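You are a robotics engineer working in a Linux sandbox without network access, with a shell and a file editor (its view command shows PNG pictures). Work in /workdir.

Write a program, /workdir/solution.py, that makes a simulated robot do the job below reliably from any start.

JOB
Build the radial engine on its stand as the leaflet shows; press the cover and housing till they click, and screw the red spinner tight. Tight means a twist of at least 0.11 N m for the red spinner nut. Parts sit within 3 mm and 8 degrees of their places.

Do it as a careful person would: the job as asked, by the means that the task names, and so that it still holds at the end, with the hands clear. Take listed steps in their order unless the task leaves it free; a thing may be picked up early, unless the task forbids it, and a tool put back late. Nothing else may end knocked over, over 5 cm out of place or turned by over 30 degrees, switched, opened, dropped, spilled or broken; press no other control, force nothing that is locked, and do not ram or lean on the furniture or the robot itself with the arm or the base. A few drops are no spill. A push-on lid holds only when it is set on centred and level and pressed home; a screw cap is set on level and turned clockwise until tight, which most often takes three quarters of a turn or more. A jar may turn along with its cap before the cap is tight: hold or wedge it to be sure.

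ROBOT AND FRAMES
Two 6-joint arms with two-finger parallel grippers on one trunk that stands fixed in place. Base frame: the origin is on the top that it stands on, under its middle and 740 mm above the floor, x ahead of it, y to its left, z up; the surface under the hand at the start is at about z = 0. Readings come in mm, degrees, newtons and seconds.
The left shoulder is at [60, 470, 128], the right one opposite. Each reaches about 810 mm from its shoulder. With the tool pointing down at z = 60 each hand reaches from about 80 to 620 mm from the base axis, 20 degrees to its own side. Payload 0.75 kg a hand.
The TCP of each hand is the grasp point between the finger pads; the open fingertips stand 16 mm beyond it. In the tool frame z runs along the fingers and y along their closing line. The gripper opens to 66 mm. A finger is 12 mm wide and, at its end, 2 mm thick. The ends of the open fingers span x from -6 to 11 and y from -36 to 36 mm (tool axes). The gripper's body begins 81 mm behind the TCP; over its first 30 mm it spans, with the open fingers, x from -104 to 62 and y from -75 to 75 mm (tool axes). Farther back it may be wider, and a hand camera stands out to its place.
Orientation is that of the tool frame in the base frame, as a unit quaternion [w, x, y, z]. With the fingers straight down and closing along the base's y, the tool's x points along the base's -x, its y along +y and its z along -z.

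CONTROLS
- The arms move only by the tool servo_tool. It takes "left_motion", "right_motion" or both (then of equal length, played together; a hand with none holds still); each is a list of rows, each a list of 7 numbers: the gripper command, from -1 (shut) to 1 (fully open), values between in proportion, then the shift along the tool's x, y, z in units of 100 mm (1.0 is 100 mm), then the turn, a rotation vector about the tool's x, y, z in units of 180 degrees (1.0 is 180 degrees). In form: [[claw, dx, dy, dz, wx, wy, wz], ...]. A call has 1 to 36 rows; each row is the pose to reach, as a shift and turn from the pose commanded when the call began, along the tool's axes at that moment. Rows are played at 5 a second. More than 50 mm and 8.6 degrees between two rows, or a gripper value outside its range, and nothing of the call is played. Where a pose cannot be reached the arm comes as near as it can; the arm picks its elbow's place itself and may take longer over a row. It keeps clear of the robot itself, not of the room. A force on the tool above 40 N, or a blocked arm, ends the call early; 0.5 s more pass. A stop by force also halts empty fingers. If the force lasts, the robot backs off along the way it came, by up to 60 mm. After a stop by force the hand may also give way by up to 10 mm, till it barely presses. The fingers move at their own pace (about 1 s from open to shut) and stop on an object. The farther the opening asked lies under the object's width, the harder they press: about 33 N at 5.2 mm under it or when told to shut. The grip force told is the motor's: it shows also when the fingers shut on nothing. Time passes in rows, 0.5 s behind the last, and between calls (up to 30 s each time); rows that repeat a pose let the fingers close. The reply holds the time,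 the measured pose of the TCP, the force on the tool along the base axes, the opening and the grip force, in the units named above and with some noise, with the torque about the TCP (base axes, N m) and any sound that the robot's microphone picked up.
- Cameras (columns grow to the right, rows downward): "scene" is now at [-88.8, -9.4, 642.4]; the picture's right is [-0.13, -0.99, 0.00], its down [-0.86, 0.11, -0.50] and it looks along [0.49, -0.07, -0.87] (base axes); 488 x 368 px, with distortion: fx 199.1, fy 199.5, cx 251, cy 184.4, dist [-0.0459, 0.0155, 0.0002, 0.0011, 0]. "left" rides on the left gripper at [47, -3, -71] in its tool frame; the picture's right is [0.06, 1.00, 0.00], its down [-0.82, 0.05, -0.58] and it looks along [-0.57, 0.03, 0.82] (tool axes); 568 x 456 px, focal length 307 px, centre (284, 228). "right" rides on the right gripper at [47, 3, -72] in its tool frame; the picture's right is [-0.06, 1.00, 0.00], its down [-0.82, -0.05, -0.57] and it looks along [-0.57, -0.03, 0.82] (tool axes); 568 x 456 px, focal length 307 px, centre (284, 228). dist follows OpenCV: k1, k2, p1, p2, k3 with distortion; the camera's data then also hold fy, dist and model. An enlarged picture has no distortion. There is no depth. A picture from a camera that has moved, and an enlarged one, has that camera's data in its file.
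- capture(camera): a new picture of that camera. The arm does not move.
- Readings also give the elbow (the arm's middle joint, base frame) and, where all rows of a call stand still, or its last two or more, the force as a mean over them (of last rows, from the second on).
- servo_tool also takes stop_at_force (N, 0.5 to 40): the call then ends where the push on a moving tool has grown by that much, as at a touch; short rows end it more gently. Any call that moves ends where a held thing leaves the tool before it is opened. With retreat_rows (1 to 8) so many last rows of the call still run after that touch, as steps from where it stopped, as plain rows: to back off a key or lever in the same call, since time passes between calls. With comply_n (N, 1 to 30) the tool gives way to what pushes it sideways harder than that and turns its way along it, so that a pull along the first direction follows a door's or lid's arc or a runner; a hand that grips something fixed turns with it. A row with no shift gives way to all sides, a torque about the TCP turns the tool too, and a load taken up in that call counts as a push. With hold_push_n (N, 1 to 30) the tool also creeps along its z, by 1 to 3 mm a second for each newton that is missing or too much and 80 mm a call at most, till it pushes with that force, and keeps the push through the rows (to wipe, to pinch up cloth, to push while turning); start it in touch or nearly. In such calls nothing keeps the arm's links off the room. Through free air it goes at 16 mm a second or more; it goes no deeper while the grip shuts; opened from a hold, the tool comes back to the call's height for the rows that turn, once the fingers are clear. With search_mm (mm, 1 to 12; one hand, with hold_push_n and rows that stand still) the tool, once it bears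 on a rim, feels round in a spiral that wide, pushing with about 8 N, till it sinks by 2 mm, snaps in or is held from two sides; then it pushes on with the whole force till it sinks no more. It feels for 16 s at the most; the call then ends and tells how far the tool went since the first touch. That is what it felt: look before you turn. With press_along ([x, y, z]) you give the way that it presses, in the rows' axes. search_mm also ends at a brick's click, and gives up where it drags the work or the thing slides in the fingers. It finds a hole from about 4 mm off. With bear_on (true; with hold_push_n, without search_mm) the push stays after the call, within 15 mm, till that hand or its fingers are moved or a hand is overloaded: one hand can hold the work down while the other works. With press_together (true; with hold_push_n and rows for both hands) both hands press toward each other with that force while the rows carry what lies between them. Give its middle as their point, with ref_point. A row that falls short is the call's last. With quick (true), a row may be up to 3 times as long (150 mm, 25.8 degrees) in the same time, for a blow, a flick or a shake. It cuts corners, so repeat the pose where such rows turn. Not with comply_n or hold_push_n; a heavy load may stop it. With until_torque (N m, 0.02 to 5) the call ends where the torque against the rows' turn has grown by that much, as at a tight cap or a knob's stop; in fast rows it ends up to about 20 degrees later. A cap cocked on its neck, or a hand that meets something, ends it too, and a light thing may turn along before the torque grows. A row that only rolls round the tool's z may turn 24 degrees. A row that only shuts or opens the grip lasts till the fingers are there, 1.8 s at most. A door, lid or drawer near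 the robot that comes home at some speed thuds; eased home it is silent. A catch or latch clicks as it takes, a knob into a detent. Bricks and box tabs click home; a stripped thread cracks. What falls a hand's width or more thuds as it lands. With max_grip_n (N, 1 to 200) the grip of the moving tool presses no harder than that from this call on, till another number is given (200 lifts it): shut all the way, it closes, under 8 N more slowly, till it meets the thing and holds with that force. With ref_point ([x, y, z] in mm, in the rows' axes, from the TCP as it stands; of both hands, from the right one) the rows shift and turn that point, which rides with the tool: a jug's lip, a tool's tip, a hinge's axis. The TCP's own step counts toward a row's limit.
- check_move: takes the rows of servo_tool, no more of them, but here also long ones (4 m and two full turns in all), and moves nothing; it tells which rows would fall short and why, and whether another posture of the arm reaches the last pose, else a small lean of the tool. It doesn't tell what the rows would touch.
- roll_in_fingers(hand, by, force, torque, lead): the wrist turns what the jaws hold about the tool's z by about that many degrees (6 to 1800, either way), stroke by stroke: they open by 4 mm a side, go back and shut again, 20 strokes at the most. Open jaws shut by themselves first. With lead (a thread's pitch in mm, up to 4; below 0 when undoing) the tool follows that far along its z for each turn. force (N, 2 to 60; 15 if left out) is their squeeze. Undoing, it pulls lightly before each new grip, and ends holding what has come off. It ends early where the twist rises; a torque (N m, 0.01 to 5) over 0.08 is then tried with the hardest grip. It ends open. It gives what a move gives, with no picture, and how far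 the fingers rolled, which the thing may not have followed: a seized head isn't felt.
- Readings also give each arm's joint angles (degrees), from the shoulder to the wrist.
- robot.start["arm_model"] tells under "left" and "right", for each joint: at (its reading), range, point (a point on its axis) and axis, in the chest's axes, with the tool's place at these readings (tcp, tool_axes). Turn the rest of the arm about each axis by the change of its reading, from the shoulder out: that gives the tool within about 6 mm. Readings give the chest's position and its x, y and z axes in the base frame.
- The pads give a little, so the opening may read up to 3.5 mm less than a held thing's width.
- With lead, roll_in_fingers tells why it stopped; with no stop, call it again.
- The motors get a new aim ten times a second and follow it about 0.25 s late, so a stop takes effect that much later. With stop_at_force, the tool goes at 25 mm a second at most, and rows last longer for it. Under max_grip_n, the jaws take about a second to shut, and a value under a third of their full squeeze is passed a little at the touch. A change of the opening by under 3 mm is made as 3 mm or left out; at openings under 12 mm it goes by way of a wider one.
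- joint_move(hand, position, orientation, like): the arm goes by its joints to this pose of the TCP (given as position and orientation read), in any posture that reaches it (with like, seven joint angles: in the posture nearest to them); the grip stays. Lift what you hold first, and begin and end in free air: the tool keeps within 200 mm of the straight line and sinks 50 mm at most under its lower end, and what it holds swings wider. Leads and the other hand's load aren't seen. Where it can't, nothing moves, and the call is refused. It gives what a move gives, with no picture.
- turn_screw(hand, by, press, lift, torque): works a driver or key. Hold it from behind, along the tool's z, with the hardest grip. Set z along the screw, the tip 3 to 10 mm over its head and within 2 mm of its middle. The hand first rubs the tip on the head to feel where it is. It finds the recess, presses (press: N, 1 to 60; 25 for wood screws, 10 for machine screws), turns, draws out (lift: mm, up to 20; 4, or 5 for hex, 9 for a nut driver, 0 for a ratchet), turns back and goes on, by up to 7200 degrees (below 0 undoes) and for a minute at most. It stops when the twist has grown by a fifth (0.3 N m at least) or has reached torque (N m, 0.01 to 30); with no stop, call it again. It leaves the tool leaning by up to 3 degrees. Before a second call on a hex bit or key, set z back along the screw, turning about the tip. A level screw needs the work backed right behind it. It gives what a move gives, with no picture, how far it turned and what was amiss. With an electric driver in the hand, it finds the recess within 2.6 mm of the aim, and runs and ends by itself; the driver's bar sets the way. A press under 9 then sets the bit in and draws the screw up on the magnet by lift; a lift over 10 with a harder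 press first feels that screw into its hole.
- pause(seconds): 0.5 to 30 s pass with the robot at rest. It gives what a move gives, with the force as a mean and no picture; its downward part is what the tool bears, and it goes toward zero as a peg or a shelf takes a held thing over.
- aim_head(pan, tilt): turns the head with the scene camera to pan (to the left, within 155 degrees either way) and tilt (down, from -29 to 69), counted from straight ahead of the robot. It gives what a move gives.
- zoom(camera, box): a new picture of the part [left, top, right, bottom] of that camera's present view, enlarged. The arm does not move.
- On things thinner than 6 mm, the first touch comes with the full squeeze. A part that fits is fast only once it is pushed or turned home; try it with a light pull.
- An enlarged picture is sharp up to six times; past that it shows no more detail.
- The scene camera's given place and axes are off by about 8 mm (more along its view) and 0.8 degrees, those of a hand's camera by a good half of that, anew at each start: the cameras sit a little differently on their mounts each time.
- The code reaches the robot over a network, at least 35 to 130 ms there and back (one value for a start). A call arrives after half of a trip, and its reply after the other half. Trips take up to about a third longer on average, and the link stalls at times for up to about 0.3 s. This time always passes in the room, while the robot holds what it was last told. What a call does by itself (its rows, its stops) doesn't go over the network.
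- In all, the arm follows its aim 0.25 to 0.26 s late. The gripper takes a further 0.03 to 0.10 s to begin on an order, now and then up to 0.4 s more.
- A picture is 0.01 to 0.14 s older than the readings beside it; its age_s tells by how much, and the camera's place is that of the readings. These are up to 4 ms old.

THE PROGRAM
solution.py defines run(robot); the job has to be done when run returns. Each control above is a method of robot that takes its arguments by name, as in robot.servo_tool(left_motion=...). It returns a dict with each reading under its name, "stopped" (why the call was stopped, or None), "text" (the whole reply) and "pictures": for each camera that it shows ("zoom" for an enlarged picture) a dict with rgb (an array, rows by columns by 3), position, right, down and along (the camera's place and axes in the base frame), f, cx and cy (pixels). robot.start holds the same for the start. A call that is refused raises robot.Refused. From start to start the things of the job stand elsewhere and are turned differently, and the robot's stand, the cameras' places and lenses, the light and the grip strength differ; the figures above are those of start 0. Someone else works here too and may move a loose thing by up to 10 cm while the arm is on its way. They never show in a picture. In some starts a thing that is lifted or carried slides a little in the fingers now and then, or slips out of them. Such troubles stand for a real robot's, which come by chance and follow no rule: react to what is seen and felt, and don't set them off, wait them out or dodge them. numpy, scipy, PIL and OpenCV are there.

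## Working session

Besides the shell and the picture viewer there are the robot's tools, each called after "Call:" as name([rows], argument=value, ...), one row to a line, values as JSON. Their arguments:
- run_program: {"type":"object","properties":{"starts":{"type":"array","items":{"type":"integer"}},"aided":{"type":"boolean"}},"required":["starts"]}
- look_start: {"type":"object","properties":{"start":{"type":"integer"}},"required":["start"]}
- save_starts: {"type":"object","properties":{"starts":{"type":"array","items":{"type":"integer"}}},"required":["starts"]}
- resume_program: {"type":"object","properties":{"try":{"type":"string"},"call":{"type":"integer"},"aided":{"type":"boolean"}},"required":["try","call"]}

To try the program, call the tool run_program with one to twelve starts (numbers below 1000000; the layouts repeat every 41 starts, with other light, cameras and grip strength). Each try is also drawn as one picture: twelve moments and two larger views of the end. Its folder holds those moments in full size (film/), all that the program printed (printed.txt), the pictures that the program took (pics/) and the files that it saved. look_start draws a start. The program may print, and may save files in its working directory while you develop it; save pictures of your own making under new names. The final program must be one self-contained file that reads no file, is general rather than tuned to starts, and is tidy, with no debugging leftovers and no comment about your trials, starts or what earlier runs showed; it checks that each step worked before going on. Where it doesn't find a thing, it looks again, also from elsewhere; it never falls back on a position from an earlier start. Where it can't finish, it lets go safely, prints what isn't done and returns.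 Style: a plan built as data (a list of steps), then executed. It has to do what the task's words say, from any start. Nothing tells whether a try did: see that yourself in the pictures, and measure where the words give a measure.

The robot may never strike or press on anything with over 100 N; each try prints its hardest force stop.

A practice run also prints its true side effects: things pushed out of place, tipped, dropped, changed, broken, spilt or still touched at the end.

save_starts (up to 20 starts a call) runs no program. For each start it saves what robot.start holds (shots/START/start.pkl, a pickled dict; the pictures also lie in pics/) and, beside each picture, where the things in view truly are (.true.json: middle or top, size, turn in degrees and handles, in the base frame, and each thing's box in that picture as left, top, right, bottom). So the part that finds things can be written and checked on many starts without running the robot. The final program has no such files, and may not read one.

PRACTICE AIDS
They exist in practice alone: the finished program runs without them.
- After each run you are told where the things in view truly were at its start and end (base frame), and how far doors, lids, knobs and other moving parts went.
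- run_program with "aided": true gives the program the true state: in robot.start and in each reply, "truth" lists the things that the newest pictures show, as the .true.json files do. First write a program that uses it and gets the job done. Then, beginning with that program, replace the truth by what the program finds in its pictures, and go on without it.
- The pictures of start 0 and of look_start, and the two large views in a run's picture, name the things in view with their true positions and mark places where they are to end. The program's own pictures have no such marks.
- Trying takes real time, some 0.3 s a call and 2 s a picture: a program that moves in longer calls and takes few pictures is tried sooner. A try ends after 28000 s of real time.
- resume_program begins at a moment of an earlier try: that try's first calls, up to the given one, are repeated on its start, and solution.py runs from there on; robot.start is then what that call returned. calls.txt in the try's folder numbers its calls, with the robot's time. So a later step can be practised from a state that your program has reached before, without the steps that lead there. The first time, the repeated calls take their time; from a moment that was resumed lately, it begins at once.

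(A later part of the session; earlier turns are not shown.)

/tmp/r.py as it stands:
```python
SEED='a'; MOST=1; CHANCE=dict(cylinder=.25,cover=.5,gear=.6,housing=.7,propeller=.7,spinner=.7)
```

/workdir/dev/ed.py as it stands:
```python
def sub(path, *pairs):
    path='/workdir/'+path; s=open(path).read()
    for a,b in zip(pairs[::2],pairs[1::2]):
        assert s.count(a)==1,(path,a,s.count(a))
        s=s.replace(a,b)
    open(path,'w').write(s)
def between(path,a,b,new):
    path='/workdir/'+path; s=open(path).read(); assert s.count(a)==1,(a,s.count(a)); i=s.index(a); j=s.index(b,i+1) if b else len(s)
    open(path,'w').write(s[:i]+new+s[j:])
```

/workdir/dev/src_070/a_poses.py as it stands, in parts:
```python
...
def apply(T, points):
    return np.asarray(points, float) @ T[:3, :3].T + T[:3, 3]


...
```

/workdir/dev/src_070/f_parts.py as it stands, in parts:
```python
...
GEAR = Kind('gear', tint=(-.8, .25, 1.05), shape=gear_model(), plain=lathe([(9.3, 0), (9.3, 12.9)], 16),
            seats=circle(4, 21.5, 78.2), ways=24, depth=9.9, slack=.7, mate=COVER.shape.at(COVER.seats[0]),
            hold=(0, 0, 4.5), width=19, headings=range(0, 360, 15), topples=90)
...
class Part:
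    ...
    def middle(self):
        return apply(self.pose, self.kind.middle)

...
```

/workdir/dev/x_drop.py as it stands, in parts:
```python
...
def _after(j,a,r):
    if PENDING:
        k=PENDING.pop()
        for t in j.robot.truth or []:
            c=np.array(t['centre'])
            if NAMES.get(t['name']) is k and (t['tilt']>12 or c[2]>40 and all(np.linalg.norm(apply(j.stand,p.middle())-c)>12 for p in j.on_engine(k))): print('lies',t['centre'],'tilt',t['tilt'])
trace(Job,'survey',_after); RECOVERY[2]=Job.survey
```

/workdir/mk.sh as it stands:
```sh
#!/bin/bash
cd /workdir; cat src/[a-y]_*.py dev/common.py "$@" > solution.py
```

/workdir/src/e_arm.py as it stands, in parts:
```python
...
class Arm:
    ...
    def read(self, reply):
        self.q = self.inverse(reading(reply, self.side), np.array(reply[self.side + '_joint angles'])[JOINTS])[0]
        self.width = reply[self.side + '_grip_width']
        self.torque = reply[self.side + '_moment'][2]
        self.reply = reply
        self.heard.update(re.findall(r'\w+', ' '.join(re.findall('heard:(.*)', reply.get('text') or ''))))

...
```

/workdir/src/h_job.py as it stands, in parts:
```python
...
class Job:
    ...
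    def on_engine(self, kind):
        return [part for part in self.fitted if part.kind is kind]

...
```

Call:
run_program(starts=[466,467,468,469,470,471,472,473], aided=true)

```text
start 466: the program ran to its end; ended at 780 s after 674 calls; force stops 1, the hardest at 47 N; side effects: none; picture: runs/076_start466/film.png
truly, at the start (base frame, mm): finned cylinder middle [380.0, 371.0, 18.0], turned 45.0 degrees; finned cylinder middle [331.0, 308.0, 18.0], turned -5.0 degrees; finned cylinder middle [484.0, 198.0, 18.0], turned 175.0 degrees; finned cylinder middle [513.0, 385.0, 17.0], turned 167.0 degrees; finned cylinder middle [330.0, 253.0, 18.0], turned 92.0 degrees; finned cylinder middle [349.0, 169.0, 18.0], turned 92.0 degrees; finned cylinder middle [210.0, 98.0, 18.0], turned 107.0 degrees; planet gear middle [334.0, -99.0, 12.0], turned 119.0 degrees; planet gear middle [349.0, -284.0, 12.0], turned -126.0 degrees; planet gear middle [403.0, -320.0, 12.0], turned 159.0 degrees; planet gear middle [447.0, -400.0, 12.0], turned -23.0 degrees; wooden propeller middle [193.0, -260.0, 12.0], turned -20.0 degrees; crankcase cover middle [435.0, -170.0, 18.0], turned 119.0 degrees; blue gear housing middle [336.0, -425.0, 36.0], turned -81.0 degrees; red spinner nut middle [157.0, 95.0, 16.0], turned -105.0 degrees; engine stand middle [372.0, 15.0, 40.0], turned -90.0 degrees
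truly, at the end (base frame, mm): finned cylinder middle [308.0, 25.0, 81.0], turned -51.0 degrees; finned cylinder middle [358.0, 64.0, 58.0], turned 98.0 degrees; finned cylinder middle [314.0, 35.0, 58.0], turned 148.0 degrees; finned cylinder middle [428.0, -5.0, 58.0], turned -6.0 degrees; finned cylinder middle [410.0, 46.0, 58.0], turned 44.0 degrees; finned cylinder middle [307.0, -18.0, 58.0], turned -161.0 degrees; finned cylinder middle [345.0, -56.0, 58.0], turned -109.0 degrees; planet gear middle [334.0, -99.0, 12.0], turned 119.0 degrees; planet gear middle [349.0, -284.0, 12.0], turned -126.0 degrees; planet gear middle [403.0, -320.0, 12.0], turned 159.0 degrees; planet gear middle [447.0, -400.0, 12.0], turned -23.0 degrees; wooden propeller middle [193.0, -260.0, 12.0], turned -20.0 degrees; crankcase cover middle [435.0, -170.0, 18.0], turned 119.0 degrees; blue gear housing middle [336.0, -425.0, 36.0], turned -81.0 degrees; red spinner nut middle [157.0, 95.0, 16.0], turned -105.0 degrees; grass pack middle [241.0, -655.0, 12.0], turned -91.0 degrees
[104] DROP cylinder 7 of 11 [370. 144.  98.]
[106] Trouble: the left arm stopped on its way.
[106] failed: fit cylinder 2
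[122] lies [315.0, 42.0, 58.0] tilt 0
[260] DROP cylinder 9 of 17 [418.  81.  97.]
[262] Trouble: the left arm stopped on its way.
[262] failed: fit cylinder 5
[278] lies [357.0, 76.0, 58.0] tilt 0
[278] lies [315.0, 42.0, 58.0] tilt 0
[278] lies [409.0, 63.0, 58.0] tilt 0
[278] lies [357.0, -46.0, 58.0] tilt 0
[340] put down cylinder [232.86 122.03   5.     0.     0.    20.28]
[410] Trouble: the left arm was stopped.
[410] failed: fit cylinder 7
[443] Trouble: the fingers do not get round the cylinder.
[443] failed: fit cylinder 7
[482] put down cylinder [240.27 122.77   5.     0.     0.   -25.89]
[496] DROP cylinder 6 of 8 [392. -27.  79.]
[498] Trouble: the left arm stopped on its way.
[498] failed: fit cylinder 7
[514] lies [308.0, 25.0, 81.0] tilt 4
[514] lies [358.0, 64.0, 58.0] tilt 0
[514] lies [314.0, 35.0, 58.0] tilt 0
[514] lies [428.0, -5.0, 58.0] tilt 0
[514] lies [410.0, 46.0, 58.0] tilt 0
[514] lies [307.0, -18.0, 58.0] tilt 0
[514] lies [345.0, -56.0, 58.0] tilt 0
[542] Trouble: the cylinder is not where it was.
[542] failed: fit cylinder 7
[588] Trouble: the cylinder is not where it was.
[588] failed: fit cylinder 7
[634] Trouble: the cylinder is not where it was.
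[634] failed: fit cylinder 7
[674] Not done: fit cylinder 7; set the cover on; press the cover till it clicks; fit gear 1; fit gear 2; fit gear 3; fit gear 4; set the housing on; press the housing till it clicks; put the propeller on; start the spinner on its thread; screw the spinner tight; set the propeller straight; take the hands away
[674] end t 780.1 real 948

start 467: the program ran to its end; ended at 925 s after 940 calls; force stops 0; side effects: none; picture: runs/076_start467/film.png
truly, at the start (base frame, mm): finned cylinder middle [362.0, 439.0, 18.0], turned -177.0 degrees; finned cylinder middle [493.0, 392.0, 18.0], turned -104.0 degrees; finned cylinder middle [423.0, 177.0, 18.0], turned 8.0 degrees; finned cylinder middle [475.0, 268.0, 18.0], turned 94.0 degrees; finned cylinder middle [322.0, 360.0, 18.0], turned -110.0 degrees; finned cylinder middle [347.0, 151.0, 18.0], turned -126.0 degrees; finned cylinder middle [239.0, 378.0, 18.0], turned -69.0 degrees; planet gear middle [351.0, -202.0, 12.0], turned -12.0 degrees; planet gear middle [313.0, -266.0, 12.0], turned 147.0 degrees; planet gear middle [527.0, -282.0, 9.0], turned -49.0 degrees; planet gear middle [398.0, -249.0, 12.0], turned -85.0 degrees; wooden propeller middle [186.0, -189.0, 11.0], turned -87.0 degrees; crankcase cover middle [434.0, -145.0, 18.0], turned 19.0 degrees; blue gear housing middle [440.0, -409.0, 37.0], turned 124.0 degrees; red spinner nut middle [116.0, 236.0, 16.0], turned -146.0 degrees; engine stand middle [372.0, 15.0, 40.0], turned -90.0 degrees
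truly, at the end (base frame, mm): finned cylinder middle [240.0, 112.0, 16.0], turned 20.0 degrees; finned cylinder middle [409.0, 63.0, 58.0], turned 51.0 degrees; finned cylinder middle [315.0, -12.0, 58.0], turned -154.0 degrees; finned cylinder middle [357.0, 75.0, 58.0], turned 103.0 degrees; finned cylinder middle [409.0, -34.0, 58.0], turned -51.0 degrees; finned cylinder middle [357.0, -46.0, 58.0], turned -102.0 degrees; finned cylinder middle [315.0, 41.0, 58.0], turned 154.0 degrees; planet gear middle [351.0, -202.0, 12.0], turned -12.0 degrees; planet gear middle [313.0, -266.0, 12.0], turned 147.0 degrees; planet gear middle [527.0, -282.0, 9.0], turned -49.0 degrees; planet gear middle [398.0, -249.0, 12.0], turned -85.0 degrees; wooden propeller middle [186.0, -189.0, 11.0], turned -87.0 degrees; crankcase cover middle [434.0, -145.0, 18.0], turned 19.0 degrees; blue gear housing middle [440.0, -409.0, 37.0], turned 124.0 degrees; red spinner nut middle [116.0, 236.0, 16.0], turned -146.0 degrees; putty pack middle [309.0, -655.0, 14.0], turned -90.0 degrees
[282] DROP cylinder 6 of 26 [412. 348.  92.]
[284] Trouble: the left arm stopped on its way.
[284] failed: fit cylinder 7
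[300] lies [396.0, 401.0, 16.0] tilt 90
[300] lies [409.0, 63.0, 58.0] tilt 0
[300] lies [315.0, -12.0, 58.0] tilt 0
[300] lies [357.0, 75.0, 58.0] tilt 0
[300] lies [409.0, -34.0, 58.0] tilt 0
[300] lies [357.0, -46.0, 58.0] tilt 0
[300] lies [315.0, 41.0, 58.0] tilt 0
[422] Trouble: the cylinder does not find its way in.
[422] failed: fit cylinder 7
[432] put down cylinder [223.83  94.77   5.     0.     0.    59.28]
[554] Trouble: the cylinder has turned in the fingers.
[554] failed: fit cylinder 7
[564] put down cylinder [224.64  92.89   5.     0.     0.    60.09]
[694] Trouble: the cylinder has turned in the fingers.
[694] failed: fit cylinder 7
[708] put down cylinder [226.16  96.98   5.     0.     0.    59.4 ]
[866] Trouble: the cylinder does not find its way in.
[866] failed: fit cylinder 7
[878] put down cylinder [ 224.4   96.2    5.    -0.    -0.  -140.5]
[912] Trouble: the cylinder has turned in the fingers.
[912] failed: fit cylinder 7
[924] put down cylinder [222.83  96.41   5.     0.     0.    19.7 ]
[940] Not done: fit cylinder 7; set the cover on; press the cover till it clicks; fit gear 1; fit gear 2; fit gear 3; fit gear 4; set the housing on; press the housing till it clicks; put the propeller on; start the spinner on its thread; screw the spinner tight; set the propeller straight; take the hands away
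[940] end t 924.2 real 1228

start 468: the program ran to its end; ended at 856 s after 922 calls; force stops 0; side effects: none; picture: runs/076_start468/film.png
truly, at the start (base frame, mm): finned cylinder middle [350.0, 464.0, 16.0], turned -87.0 degrees; finned cylinder middle [533.0, 318.0, 15.0], turned 99.0 degrees; finned cylinder middle [451.0, 222.0, 18.0], turned -52.0 degrees; finned cylinder middle [462.0, 453.0, 16.0], turned 119.0 degrees; finned cylinder middle [431.0, 370.0, 18.0], turned -66.0 degrees; finned cylinder middle [362.0, 182.0, 18.0], turned 171.0 degrees; finned cylinder middle [227.0, 454.0, 16.0], turned -97.0 degrees; planet gear middle [356.0, -189.0, 12.0], turned -177.0 degrees; planet gear middle [333.0, -427.0, 7.0], turned 169.0 degrees; planet gear middle [372.0, -413.0, 12.0], turned -148.0 degrees; planet gear middle [316.0, -267.0, 12.0], turned -111.0 degrees; wooden propeller middle [220.0, -37.0, 12.0], turned -85.0 degrees; crankcase cover middle [445.0, -190.0, 18.0], turned -90.0 degrees; blue gear housing middle [425.0, -323.0, 37.0], turned 28.0 degrees; red spinner nut middle [208.0, 240.0, 21.0], turned 168.0 degrees; engine stand middle [372.0, 15.0, 40.0], turned -90.0 degrees
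truly, at the end (base frame, mm): finned cylinder middle [315.0, 42.0, 58.0], turned 154.0 degrees; finned cylinder middle [357.0, 75.0, 58.0], turned 103.0 degrees; finned cylinder middle [409.0, 63.0, 58.0], turned 51.0 degrees; finned cylinder middle [409.0, -34.0, 58.0], turned -51.0 degrees; finned cylinder middle [314.0, -12.0, 58.0], turned -154.0 degrees; finned cylinder middle [356.0, -46.0, 58.0], turned -103.0 degrees; finned cylinder middle [241.0, 111.0, 16.0], turned 0.0 degrees; planet gear middle [356.0, -189.0, 12.0], turned -177.0 degrees; planet gear middle [333.0, -427.0, 7.0], turned 169.0 degrees; planet gear middle [372.0, -413.0, 12.0], turned -148.0 degrees; planet gear middle [316.0, -267.0, 12.0], turned -111.0 degrees; wooden propeller middle [220.0, -37.0, 12.0], turned -85.0 degrees; crankcase cover middle [445.0, -190.0, 18.0], turned -90.0 degrees; blue gear housing middle [425.0, -323.0, 37.0], turned 28.0 degrees; red spinner nut middle [208.0, 240.0, 21.0], turned 168.0 degrees; putty pack middle [309.0, -655.0, 14.0], turned -90.0 degrees
[161] Trouble: the cylinder is not where it was.
[161] failed: fit cylinder 4
[268] DROP cylinder 2 of 14 [427.  85.  99.]
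[270] Trouble: the left arm stopped on its way.
[270] failed: fit cylinder 6
[286] lies [314.0, 42.0, 58.0] tilt 0
[286] lies [356.0, 75.0, 58.0] tilt 0
[286] lies [409.0, 63.0, 58.0] tilt 0
[286] lies [409.0, -33.0, 58.0] tilt 0
[286] lies [314.0, -12.0, 58.0] tilt 0
[340] DROP cylinder 7 of 17 [413. 268.  88.]
[342] Trouble: the left arm stopped on its way.
[342] failed: fit cylinder 7
[358] lies [409.0, 63.0, 58.0] tilt 0
[358] lies [409.0, -34.0, 58.0] tilt 0
[358] lies [314.0, -12.0, 58.0] tilt 0
[358] lies [356.0, -46.0, 58.0] tilt 0
[358] lies [396.0, 373.0, 16.0] tilt 90
[410] Trouble: the cylinder has turned in the fingers.
[410] failed: fit cylinder 7
[424] put down cylinder [238.85 144.9    5.     0.     0.    58.71]
[532] Trouble: the cylinder has turned in the fingers.
[532] failed: fit cylinder 7
[550] put down cylinder [ 297.53  192.27    5.     -0.     -0.   -160.7 ]
[672] Trouble: the cylinder does not find its way in.
[672] failed: fit cylinder 7
[684] put down cylinder [237.3   98.49   5.     0.     0.    38.18]
[722] Trouble: the cylinder has turned in the fingers.
[722] failed: fit cylinder 7
[734] put down cylinder [236.61  94.03   5.     0.     0.    99.3 ]
[894] Trouble: the cylinder does not find its way in.
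[894] failed: fit cylinder 7
[906] put down cylinder [237.33  99.35   5.     0.     0.    -1.39]
[922] Not done: fit cylinder 7; set the cover on; press the cover till it clicks; fit gear 1; fit gear 2; fit gear 3; fit gear 4; set the housing on; press the housing till it clicks; put the propeller on; start the spinner on its thread; screw the spinner tight; set the propeller straight; take the hands away
[922] end t 855.4 real 1151

start 469: the program ran to its end; ended at 1059 s after 1048 calls; force stops 0; side effects: none; picture: runs/076_start469/film.png
truly, at the start (base frame, mm): finned cylinder middle [520.0, 266.0, 17.0], turned -47.0 degrees; finned cylinder middle [512.0, 425.0, 18.0], turned 87.0 degrees; finned cylinder middle [487.0, -11.0, 18.0], turned -79.0 degrees; finned cylinder middle [398.0, 275.0, 18.0], turned -29.0 degrees; finned cylinder middle [443.0, 354.0, 18.0], turned 43.0 degrees; finned cylinder middle [417.0, 209.0, 18.0], turned -14.0 degrees; finned cylinder middle [218.0, 399.0, 18.0], turned 129.0 degrees; planet gear middle [363.0, -98.0, 12.0], turned 86.0 degrees; planet gear middle [371.0, -392.0, 12.0], turned -100.0 degrees; wooden propeller middle [247.0, -334.0, 12.0], turned 71.0 degrees; crankcase cover middle [440.0, -204.0, 18.0], turned 13.0 degrees; blue gear housing middle [445.0, -320.0, 37.0], turned -90.0 degrees; red spinner nut middle [253.0, 14.0, 21.0], turned 19.0 degrees; engine stand middle [372.0, 15.0, 40.0], turned -90.0 degrees; cream work board middle [355.0, 15.0, 3.0], turned -90.0 degrees; radial engine leaflet middle [630.0, 15.0, 133.0], turned -90.0 degrees
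truly, at the end (base frame, mm): finned cylinder middle [356.0, -46.0, 58.0], turned -103.0 degrees; finned cylinder middle [357.0, 75.0, 58.0], turned 103.0 degrees; finned cylinder middle [240.0, 105.0, 16.0], turned 41.0 degrees; finned cylinder middle [314.0, 42.0, 58.0], turned 154.0 degrees; finned cylinder middle [409.0, 63.0, 58.0], turned 51.0 degrees; finned cylinder middle [314.0, -12.0, 58.0], turned -155.0 degrees; finned cylinder middle [432.0, 14.0, 58.0], turned 0.0 degrees; planet gear middle [363.0, -98.0, 12.0], turned 86.0 degrees; planet gear middle [371.0, -392.0, 12.0], turned -100.0 degrees; planet gear middle [526.0, -376.0, 10.0], turned 24.0 degrees; wooden propeller middle [247.0, -334.0, 12.0], turned 71.0 degrees; crankcase cover middle [440.0, -204.0, 18.0], turned 13.0 degrees; blue gear housing middle [445.0, -320.0, 37.0], turned -90.0 degrees; red spinner nut middle [253.0, 14.0, 21.0], turned 19.0 degrees; putty pack middle [309.0, -655.0, 14.0], turned -90.0 degrees; grass pack middle [241.0, -655.0, 12.0], turned -91.0 degrees
[281] DROP cylinder 2 of 6 [433. -35.  82.]
[283] Trouble: the right arm stopped on its way.
[283] failed: fit cylinder 7
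[299] lies [498.0, -10.0, 16.0] tilt 90
[469] Trouble: the cylinder does not find its way in.
[469] failed: fit cylinder 7
[479] put down cylinder [236.16  99.7    5.     0.     0.   -21.17]
[576] Trouble: the cylinder has turned in the fingers.
[576] failed: fit cylinder 7
[588] put down cylinder [234.85 104.46   5.     0.     0.    38.31]
[758] Trouble: the cylinder does not find its way in.
[758] failed: fit cylinder 7
[768] put down cylinder [234.81  98.22   5.     0.     0.    38.93]
[914] Trouble: the cylinder does not find its way in.
[914] failed: fit cylinder 7
[926] put down cylinder [233.9  102.98   5.     0.     0.    38.81]
[1022] Trouble: the cylinder has turned in the fingers.
[1022] failed: fit cylinder 7
[1032] put down cylinder [235.11  98.76   5.     0.     0.    39.31]
[1048] Not done: fit cylinder 7; set the cover on; press the cover till it clicks; fit gear 1; fit gear 2; fit gear 3; fit gear 4; set the housing on; press the housing till it clicks; put the propeller on; start the spinner on its thread; screw the spinner tight; set the propeller straight; take the hands away
[1048] end t 1058.4 real 1352

start 470: the program ran to its end; ended at 949 s after 704 calls; force stops 0; side effects: none; picture: runs/076_start470/film.png
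truly, at the start (base frame, mm): finned cylinder middle [422.0, 458.0, 16.0], turned -99.0 degrees; finned cylinder middle [499.0, 358.0, 18.0], turned 139.0 degrees; finned cylinder middle [454.0, 157.0, 18.0], turned 91.0 degrees; finned cylinder middle [535.0, 436.0, 16.0], turned -178.0 degrees; finned cylinder middle [317.0, 308.0, 18.0], turned -22.0 degrees; finned cylinder middle [343.0, 221.0, 18.0], turned 158.0 degrees; finned cylinder middle [263.0, 420.0, 18.0], turned 162.0 degrees; planet gear middle [495.0, 87.0, 12.0], turned 95.0 degrees; planet gear middle [531.0, -300.0, 7.0], turned 139.0 degrees; planet gear middle [472.0, -295.0, 12.0], turned -159.0 degrees; planet gear middle [370.0, -376.0, 12.0], turned 8.0 degrees; wooden propeller middle [181.0, -253.0, 11.0], turned 1.0 degrees; crankcase cover middle [445.0, -190.0, 18.0], turned -90.0 degrees; blue gear housing middle [494.0, -385.0, 37.0], turned 53.0 degrees; red spinner nut middle [299.0, -110.0, 21.0], turned -148.0 degrees; putty pack middle [309.0, -655.0, 14.0], turned -90.0 degrees
truly, at the end (base frame, mm): finned cylinder middle [409.0, 63.0, 58.0], turned 50.0 degrees; finned cylinder middle [314.0, -12.0, 58.0], turned -155.0 degrees; finned cylinder middle [383.0, 82.0, 44.0], turned 79.0 degrees; finned cylinder middle [432.0, 15.0, 58.0], turned 0.0 degrees; finned cylinder middle [315.0, 42.0, 58.0], turned 154.0 degrees; finned cylinder middle [356.0, 75.0, 58.0], turned 104.0 degrees; finned cylinder middle [409.0, -34.0, 58.0], turned -52.0 degrees; planet gear middle [495.0, 87.0, 12.0], turned 95.0 degrees; planet gear middle [472.0, -295.0, 12.0], turned -159.0 degrees; planet gear middle [370.0, -376.0, 12.0], turned 8.0 degrees; wooden propeller middle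 [181.0, -253.0, 11.0], turned 1.0 degrees; crankcase cover middle [445.0, -190.0, 18.0], turned -90.0 degrees; blue gear housing middle [494.0, -385.0, 37.0], turned 53.0 degrees; red spinner nut middle [299.0, -110.0, 21.0], turned -148.0 degrees; grass pack middle [241.0, -655.0, 12.0], turned -91.0 degrees; putty pack middle [309.0, -655.0, 14.0], turned -90.0 degrees
[179] DROP cylinder 18 of 35 [386.  52.  99.]
[181] Trouble: the left arm stopped on its way.
[181] failed: fit cylinder 4
[197] lies [383.0, 82.0, 44.0] tilt 75
[293] DROP cylinder 18 of 24 [445.  89.  94.]
[295] Trouble: the left arm stopped on its way.
[295] failed: fit cylinder 5
[311] lies [383.0, 82.0, 44.0] tilt 75
[426] Trouble: no loose cylinder is in sight.
[426] failed: fit cylinder 7
[472] Trouble: no loose cylinder is in sight.
[472] failed: fit cylinder 7
[518] Trouble: no loose cylinder is in sight.
[518] failed: fit cylinder 7
[564] Trouble: no loose cylinder is in sight.
[564] failed: fit cylinder 7
[610] Trouble: no loose cylinder is in sight.
[610] failed: fit cylinder 7
[656] Trouble: no loose cylinder is in sight.
[656] failed: fit cylinder 7
[704] Not done: fit cylinder 7; set the cover on; press the cover till it clicks; fit gear 1; fit gear 2; fit gear 3; fit gear 4; set the housing on; press the housing till it clicks; put the propeller on; start the spinner on its thread; screw the spinner tight; set the propeller straight; take the hands away
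[704] end t 949.1 real 1045

start 471: the program ran to its end; ended at 993 s after 858 calls; force stops 0; side effects: none; picture: runs/076_start471/film.png
truly, at the start (base frame, mm): finned cylinder middle [465.0, 457.0, 16.0], turned 156.0 degrees; finned cylinder middle [420.0, 302.0, 18.0], turned 86.0 degrees; finned cylinder middle [481.0, 193.0, 18.0], turned -68.0 degrees; finned cylinder middle [425.0, 373.0, 18.0], turned 65.0 degrees; finned cylinder middle [308.0, 452.0, 16.0], turned -24.0 degrees; finned cylinder middle [398.0, 208.0, 18.0], turned 20.0 degrees; finned cylinder middle [216.0, 254.0, 18.0], turned -137.0 degrees; planet gear middle [494.0, -41.0, 12.0], turned -101.0 degrees; planet gear middle [328.0, -385.0, 12.0], turned 141.0 degrees; planet gear middle [365.0, -298.0, 12.0], turned 103.0 degrees; planet gear middle [484.0, -394.0, 12.0], turned 8.0 degrees; wooden propeller middle [104.0, -193.0, 7.0], turned -80.0 degrees; crankcase cover middle [435.0, -194.0, 18.0], turned -157.0 degrees; blue gear housing middle [445.0, -320.0, 37.0], turned -90.0 degrees; red spinner nut middle [304.0, 270.0, 21.0], turned -118.0 degrees; engine stand middle [372.0, 15.0, 40.0], turned -90.0 degrees
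truly, at the end (base frame, mm): finned cylinder middle [356.0, -46.0, 58.0], turned -103.0 degrees; finned cylinder middle [357.0, 38.0, 78.0], turned 4.0 degrees; finned cylinder middle [409.0, -34.0, 58.0], turned -52.0 degrees; finned cylinder middle [409.0, 63.0, 58.0], turned 51.0 degrees; finned cylinder middle [315.0, 42.0, 58.0], turned 154.0 degrees; finned cylinder middle [315.0, -12.0, 58.0], turned -155.0 degrees; finned cylinder middle [357.0, 76.0, 58.0], turned 102.0 degrees; planet gear middle [494.0, -41.0, 12.0], turned -101.0 degrees; planet gear middle [328.0, -385.0, 12.0], turned 141.0 degrees; planet gear middle [365.0, -298.0, 12.0], turned 103.0 degrees; planet gear middle [484.0, -394.0, 12.0], turned 8.0 degrees; wooden propeller middle [104.0, -193.0, 7.0], turned -80.0 degrees; crankcase cover middle [435.0, -194.0, 18.0], turned -157.0 degrees; blue gear housing middle [445.0, -320.0, 37.0], turned -90.0 degrees; red spinner nut middle [304.0, 270.0, 21.0], turned -118.0 degrees; putty pack middle [309.0, -655.0, 14.0], turned -90.0 degrees
[94] DROP cylinder 2 of 6 [407. 114.  97.]
[96] Trouble: the left arm stopped on its way.
[96] failed: fit cylinder 2
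[123] Trouble: the cylinder is not in the fingers.
[123] failed: fit cylinder 2
[237] DROP cylinder 0 of 16 [462. 437.  94.]
[239] Trouble: the left arm stopped on its way.
[239] failed: fit cylinder 4
[344] DROP cylinder 10 of 13 [430.  31.  95.]
[346] Trouble: the left arm stopped on its way.
[346] failed: fit cylinder 6
[362] lies [470.0, 91.0, 16.0] tilt 90
[436] put down cylinder [230.12 106.44   5.     0.     0.    39.45]
[482] Trouble: the cylinder has turned in the fingers.
[482] failed: fit cylinder 7
[492] put down cylinder [230.35 103.79   5.     0.     0.    40.34]
[604] Trouble: the cylinder has turned in the fingers.
[604] failed: fit cylinder 7
[614] put down cylinder [233.92 102.38   5.     0.     0.    39.95]
[642] DROP cylinder 7 of 8 [424.  18.  80.]
[644] Trouble: the left arm stopped on its way.
[644] failed: fit cylinder 7
[660] lies [357.0, 38.0, 78.0] tilt 90
[696] Trouble: no loose cylinder is in sight.
[696] failed: fit cylinder 7
[756] Trouble: the cylinder is not where it was.
[756] failed: fit cylinder 7
[798] Trouble: the cylinder is not where it was.
[798] failed: fit cylinder 7
[858] Not done: fit cylinder 7; set the cover on; press the cover till it clicks; fit gear 1; fit gear 2; fit gear 3; fit gear 4; set the housing on; press the housing till it clicks; put the propeller on; start the spinner on its thread; screw the spinner tight; set the propeller straight; take the hands away
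[858] end t 993.2 real 1174

start 472: the program ran to its end; ended at 1949 s after 1467 calls; force stops 0; side effects: none; picture: runs/076_start472/film.png
truly, at the start (base frame, mm): finned cylinder middle [442.0, 252.0, 18.0], turned -36.0 degrees; finned cylinder middle [515.0, 285.0, 18.0], turned -121.0 degrees; finned cylinder middle [468.0, 139.0, 18.0], turned 10.0 degrees; finned cylinder middle [313.0, 194.0, 18.0], turned 54.0 degrees; finned cylinder middle [406.0, 327.0, 18.0], turned -78.0 degrees; finned cylinder middle [374.0, 154.0, 18.0], turned -112.0 degrees; finned cylinder middle [301.0, 441.0, 18.0], turned -15.0 degrees; planet gear middle [510.0, -64.0, 12.0], turned -103.0 degrees; planet gear middle [532.0, -267.0, 7.0], turned -144.0 degrees; planet gear middle [319.0, -376.0, 12.0], turned 104.0 degrees; planet gear middle [411.0, -287.0, 12.0], turned -54.0 degrees; wooden propeller middle [213.0, -332.0, 12.0], turned -86.0 degrees; crankcase cover middle [445.0, -175.0, 18.0], turned -33.0 degrees; blue gear housing middle [437.0, -376.0, 37.0], turned -154.0 degrees; red spinner nut middle [197.0, 194.0, 21.0], turned 89.0 degrees; engine stand middle [372.0, 15.0, 40.0], turned -90.0 degrees
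truly, at the end (base frame, mm): finned cylinder middle [435.0, 11.0, 58.0], turned -1.0 degrees; finned cylinder middle [412.0, 60.0, 58.0], turned 51.0 degrees; finned cylinder middle [318.0, 40.0, 58.0], turned 153.0 degrees; finned cylinder middle [358.0, -48.0, 58.0], turned -104.0 degrees; finned cylinder middle [317.0, -13.0, 58.0], turned -156.0 degrees; finned cylinder middle [361.0, 73.0, 58.0], turned 101.0 degrees; finned cylinder middle [411.0, -37.0, 58.0], turned -52.0 degrees; wooden propeller middle [234.0, -101.0, 18.0], turned 153.0 degrees; crankcase cover middle [373.0, 12.0, 80.0], turned 91.0 degrees; blue gear housing middle [373.0, 12.0, 110.0], turned -66.0 degrees; red spinner nut middle [197.0, 194.0, 21.0], turned 89.0 degrees; grass pack middle [241.0, -655.0, 12.0], turned -91.0 degrees; putty pack middle [309.0, -655.0, 14.0], turned -90.0 degrees; pigment set middle [171.0, -668.0, 17.0], turned -92.0 degrees; red tray middle [300.0, 665.0, 14.0], turned -90.0 degrees; address label middle [330.0, -810.0, 75.0], turned -90.0 degrees
fit cylinder 4
[214] lies [409.0, 64.0, 58.0] tilt 0
[214] lies [314.0, -12.0, 58.0] tilt 0
[214] lies [356.0, 75.0, 58.0] tilt 0
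[214] lies [370.0, 155.0, 16.0] tilt 90
[292] Trouble: the cylinder is not where it was.
[292] failed: fit cylinder 5
[326] Trouble: the cylinder is not where it was.
[326] failed: fit cylinder 5
[433] Trouble: the fingers do not get round the cylinder.
[433] failed: fit cylinder 6
[471] put down cylinder [239.27 121.52   5.     0.     0.   178.71]
[593] Trouble: the cylinder has turned in the fingers.
[593] failed: fit cylinder 6
[605] put down cylinder [237.88 122.5    5.     0.     0.    38.79]
[638] DROP cylinder 1 of 14 [276. 103.  95.]
[640] Trouble: the right arm stopped on its way.
[640] failed: fit cylinder 6
[656] lies [434.0, 11.0, 58.0] tilt 0
[656] lies [411.0, 59.0, 58.0] tilt 0
[656] lies [317.0, 40.0, 58.0] tilt 0
[656] lies [315.0, -13.0, 58.0] tilt 0
[656] lies [360.0, 72.0, 58.0] tilt 0
[729] put down cylinder [238.73 121.18   5.     0.     0.   118.65]
[876] DROP gear 10 of 13 [380. -20. 114.]
[878] Trouble: the right arm stopped on its way.
[878] failed: fit gear 2
[894] lies [351.0, 11.0, 85.0] tilt 0
[946] DROP gear 7 of 12 [433. -23. 116.]
[948] Trouble: the right arm stopped on its way.
[948] failed: fit gear 3
[964] lies [373.0, -10.0, 85.0] tilt 0
[964] lies [351.0, 11.0, 85.0] tilt 0
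[1009] DROP gear 1 of 10 [477. -34. 100.]
[1011] Trouble: the right arm stopped on its way.
[1011] failed: fit gear 4
[1027] lies [372.0, 33.0, 85.0] tilt 0
[1027] lies [373.0, -10.0, 85.0] tilt 0
[1027] lies [351.0, 11.0, 85.0] tilt 0
[1073] DROP housing 4 of 14 [ 461. -203.   91.]
[1075] Trouble: the right arm stopped on its way.
[1075] failed: set the housing on
[1151] DROP propeller 26 of 27 [366.  25. 157.]
[1153] Trouble: the right arm stopped on its way.
[1153] failed: put the propeller on
[1169] lies [234.0, -101.0, 18.0] tilt 90
[1205] Trouble: no loose propeller is in sight.
[1205] failed: put the propeller on
[1257] Trouble: no loose propeller is in sight.
[1257] failed: put the propeller on
[1309] Trouble: no loose propeller is in sight.
[1309] failed: put the propeller on
[1361] Trouble: no loose propeller is in sight.
[1361] failed: put the propeller on
[1413] Trouble: no loose propeller is in sight.
[1413] failed: put the propeller on
[1467] Not done: put the propeller on; start the spinner on its thread; screw the spinner tight; set the propeller straight; take the hands away
[1467] end t 1948.6 real 2378

start 473: the program ran to its end; ended at 895 s after 684 calls; force stops 0; side effects: none; picture: runs/076_start473/film.png
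truly, at the start (base frame, mm): finned cylinder middle [515.0, 395.0, 17.0], turned 2.0 degrees; finned cylinder middle [452.0, 264.0, 18.0], turned -45.0 degrees; finned cylinder middle [478.0, 189.0, 18.0], turned 179.0 degrees; finned cylinder middle [388.0, 449.0, 17.0], turned -87.0 degrees; finned cylinder middle [310.0, 329.0, 18.0], turned -40.0 degrees; finned cylinder middle [346.0, 184.0, 18.0], turned -150.0 degrees; finned cylinder middle [187.0, 116.0, 17.0], turned 164.0 degrees; planet gear middle [358.0, -119.0, 12.0], turned 37.0 degrees; planet gear middle [427.0, -397.0, 12.0], turned 38.0 degrees; planet gear middle [315.0, -180.0, 12.0], turned -60.0 degrees; planet gear middle [364.0, -407.0, 12.0], turned -80.0 degrees; wooden propeller middle [180.0, -218.0, 11.0], turned -155.0 degrees; crankcase cover middle [445.0, -190.0, 18.0], turned -90.0 degrees; blue gear housing middle [430.0, -303.0, 37.0], turned -87.0 degrees; red spinner nut middle [236.0, 377.0, 21.0], turned -135.0 degrees; engine stand middle [372.0, 15.0, 40.0], turned -90.0 degrees
truly, at the end (base frame, mm): finned cylinder middle [314.0, 42.0, 58.0], turned 154.0 degrees; finned cylinder middle [357.0, 75.0, 58.0], turned 103.0 degrees; finned cylinder middle [428.0, 48.0, 42.0], turned 60.0 degrees; finned cylinder middle [432.0, 15.0, 58.0], turned 1.0 degrees; finned cylinder middle [408.0, 64.0, 58.0], turned 53.0 degrees; finned cylinder middle [315.0, -12.0, 58.0], turned -154.0 degrees; finned cylinder middle [357.0, -45.0, 58.0], turned -102.0 degrees; planet gear middle [358.0, -119.0, 12.0], turned 37.0 degrees; planet gear middle [427.0, -397.0, 12.0], turned 38.0 degrees; planet gear middle [315.0, -180.0, 12.0], turned -60.0 degrees; planet gear middle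 [364.0, -407.0, 12.0], turned -80.0 degrees; wooden propeller middle [180.0, -218.0, 11.0], turned -155.0 degrees; crankcase cover middle [445.0, -190.0, 18.0], turned -90.0 degrees; blue gear housing middle [430.0, -303.0, 37.0], turned -87.0 degrees; red spinner nut middle [236.0, 377.0, 21.0], turned -135.0 degrees; putty pack middle [309.0, -655.0, 14.0], turned -90.0 degrees
[162] DROP cylinder 4 of 9 [375.  67. 100.]
[164] Trouble: the left arm stopped on its way.
[164] failed: fit cylinder 4
[180] lies [314.0, 42.0, 58.0] tilt 0
[180] lies [357.0, 75.0, 58.0] tilt 0
[180] lies [409.0, 64.0, 58.0] tilt 0
[189] Trouble: the cylinder is not where it was.
[189] failed: fit cylinder 4
[253] DROP cylinder 4 of 14 [195.  56.  94.]
[255] Trouble: the left arm stopped on its way.
[255] failed: fit cylinder 5
[271] lies [314.0, 42.0, 58.0] tilt 0
[271] lies [357.0, 75.0, 58.0] tilt 0
[271] lies [409.0, 64.0, 58.0] tilt 0
[271] lies [314.0, -12.0, 58.0] tilt 0
[375] DROP cylinder 14 of 21 [422.  18.  89.]
[377] Trouble: the left arm stopped on its way.
[377] failed: fit cylinder 7
[393] lies [314.0, 42.0, 58.0] tilt 0
[393] lies [357.0, 75.0, 58.0] tilt 0
[393] lies [427.0, 48.0, 42.0] tilt 139
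[393] lies [432.0, 15.0, 58.0] tilt 0
[393] lies [408.0, 64.0, 58.0] tilt 0
[393] lies [314.0, -12.0, 58.0] tilt 0
[393] lies [356.0, -45.0, 58.0] tilt 0
[429] Trouble: no loose cylinder is in sight.
[429] failed: fit cylinder 7
[476] Trouble: the cylinder is not where it was.
[476] failed: fit cylinder 7
[536] Trouble: the cylinder is not where it was.
[536] failed: fit cylinder 7
[594] Trouble: no loose cylinder is in sight.
[594] failed: fit cylinder 7
[646] Trouble: no loose cylinder is in sight.
[646] failed: fit cylinder 7
[684] Not done: fit cylinder 7; set the cover on; press the cover till it clicks; fit gear 1; fit gear 2; fit gear 3; fit gear 4; set the housing on; press the housing till it clicks; put the propeller on; start the spinner on its thread; screw the spinner tight; set the propeller straight; take the hands away
[684] end t 895.2 real 1019
```

```bash
cd /workdir && python3 - <<'EOF'
exec(open('/workdir/dev/ed.py').read())
sub('dev/x_drop.py',"c[2]>40 and all(np.linalg.norm(apply(j.stand,p.middle())-c)>12 for p in j.on_engine(k))): print","c[2]>k.height/2+9 and abs(c[2]-k.seats[0][2,3]-k.height/2)>1.2) and not (t['tilt']>170 and k is GEAR and c[2] in (12,85)): print")
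open('dev/x_drop.py','a').write('''
_print=print
def print(*a):
    (log if str(a[0]).startswith(('failed','put down')) or 'on its way' in str(a[0]) else _print)(*[str(x)[:60] for x in a])
''')
EOF
echo "SEED='b'; MOST=2; CHANCE=dict(gear=.65,housing=.9); STOP='put the propeller on'" > /tmp/r.py; ./mk.sh /tmp/r.py dev/x_drop.py
```

```text
(no output)
```

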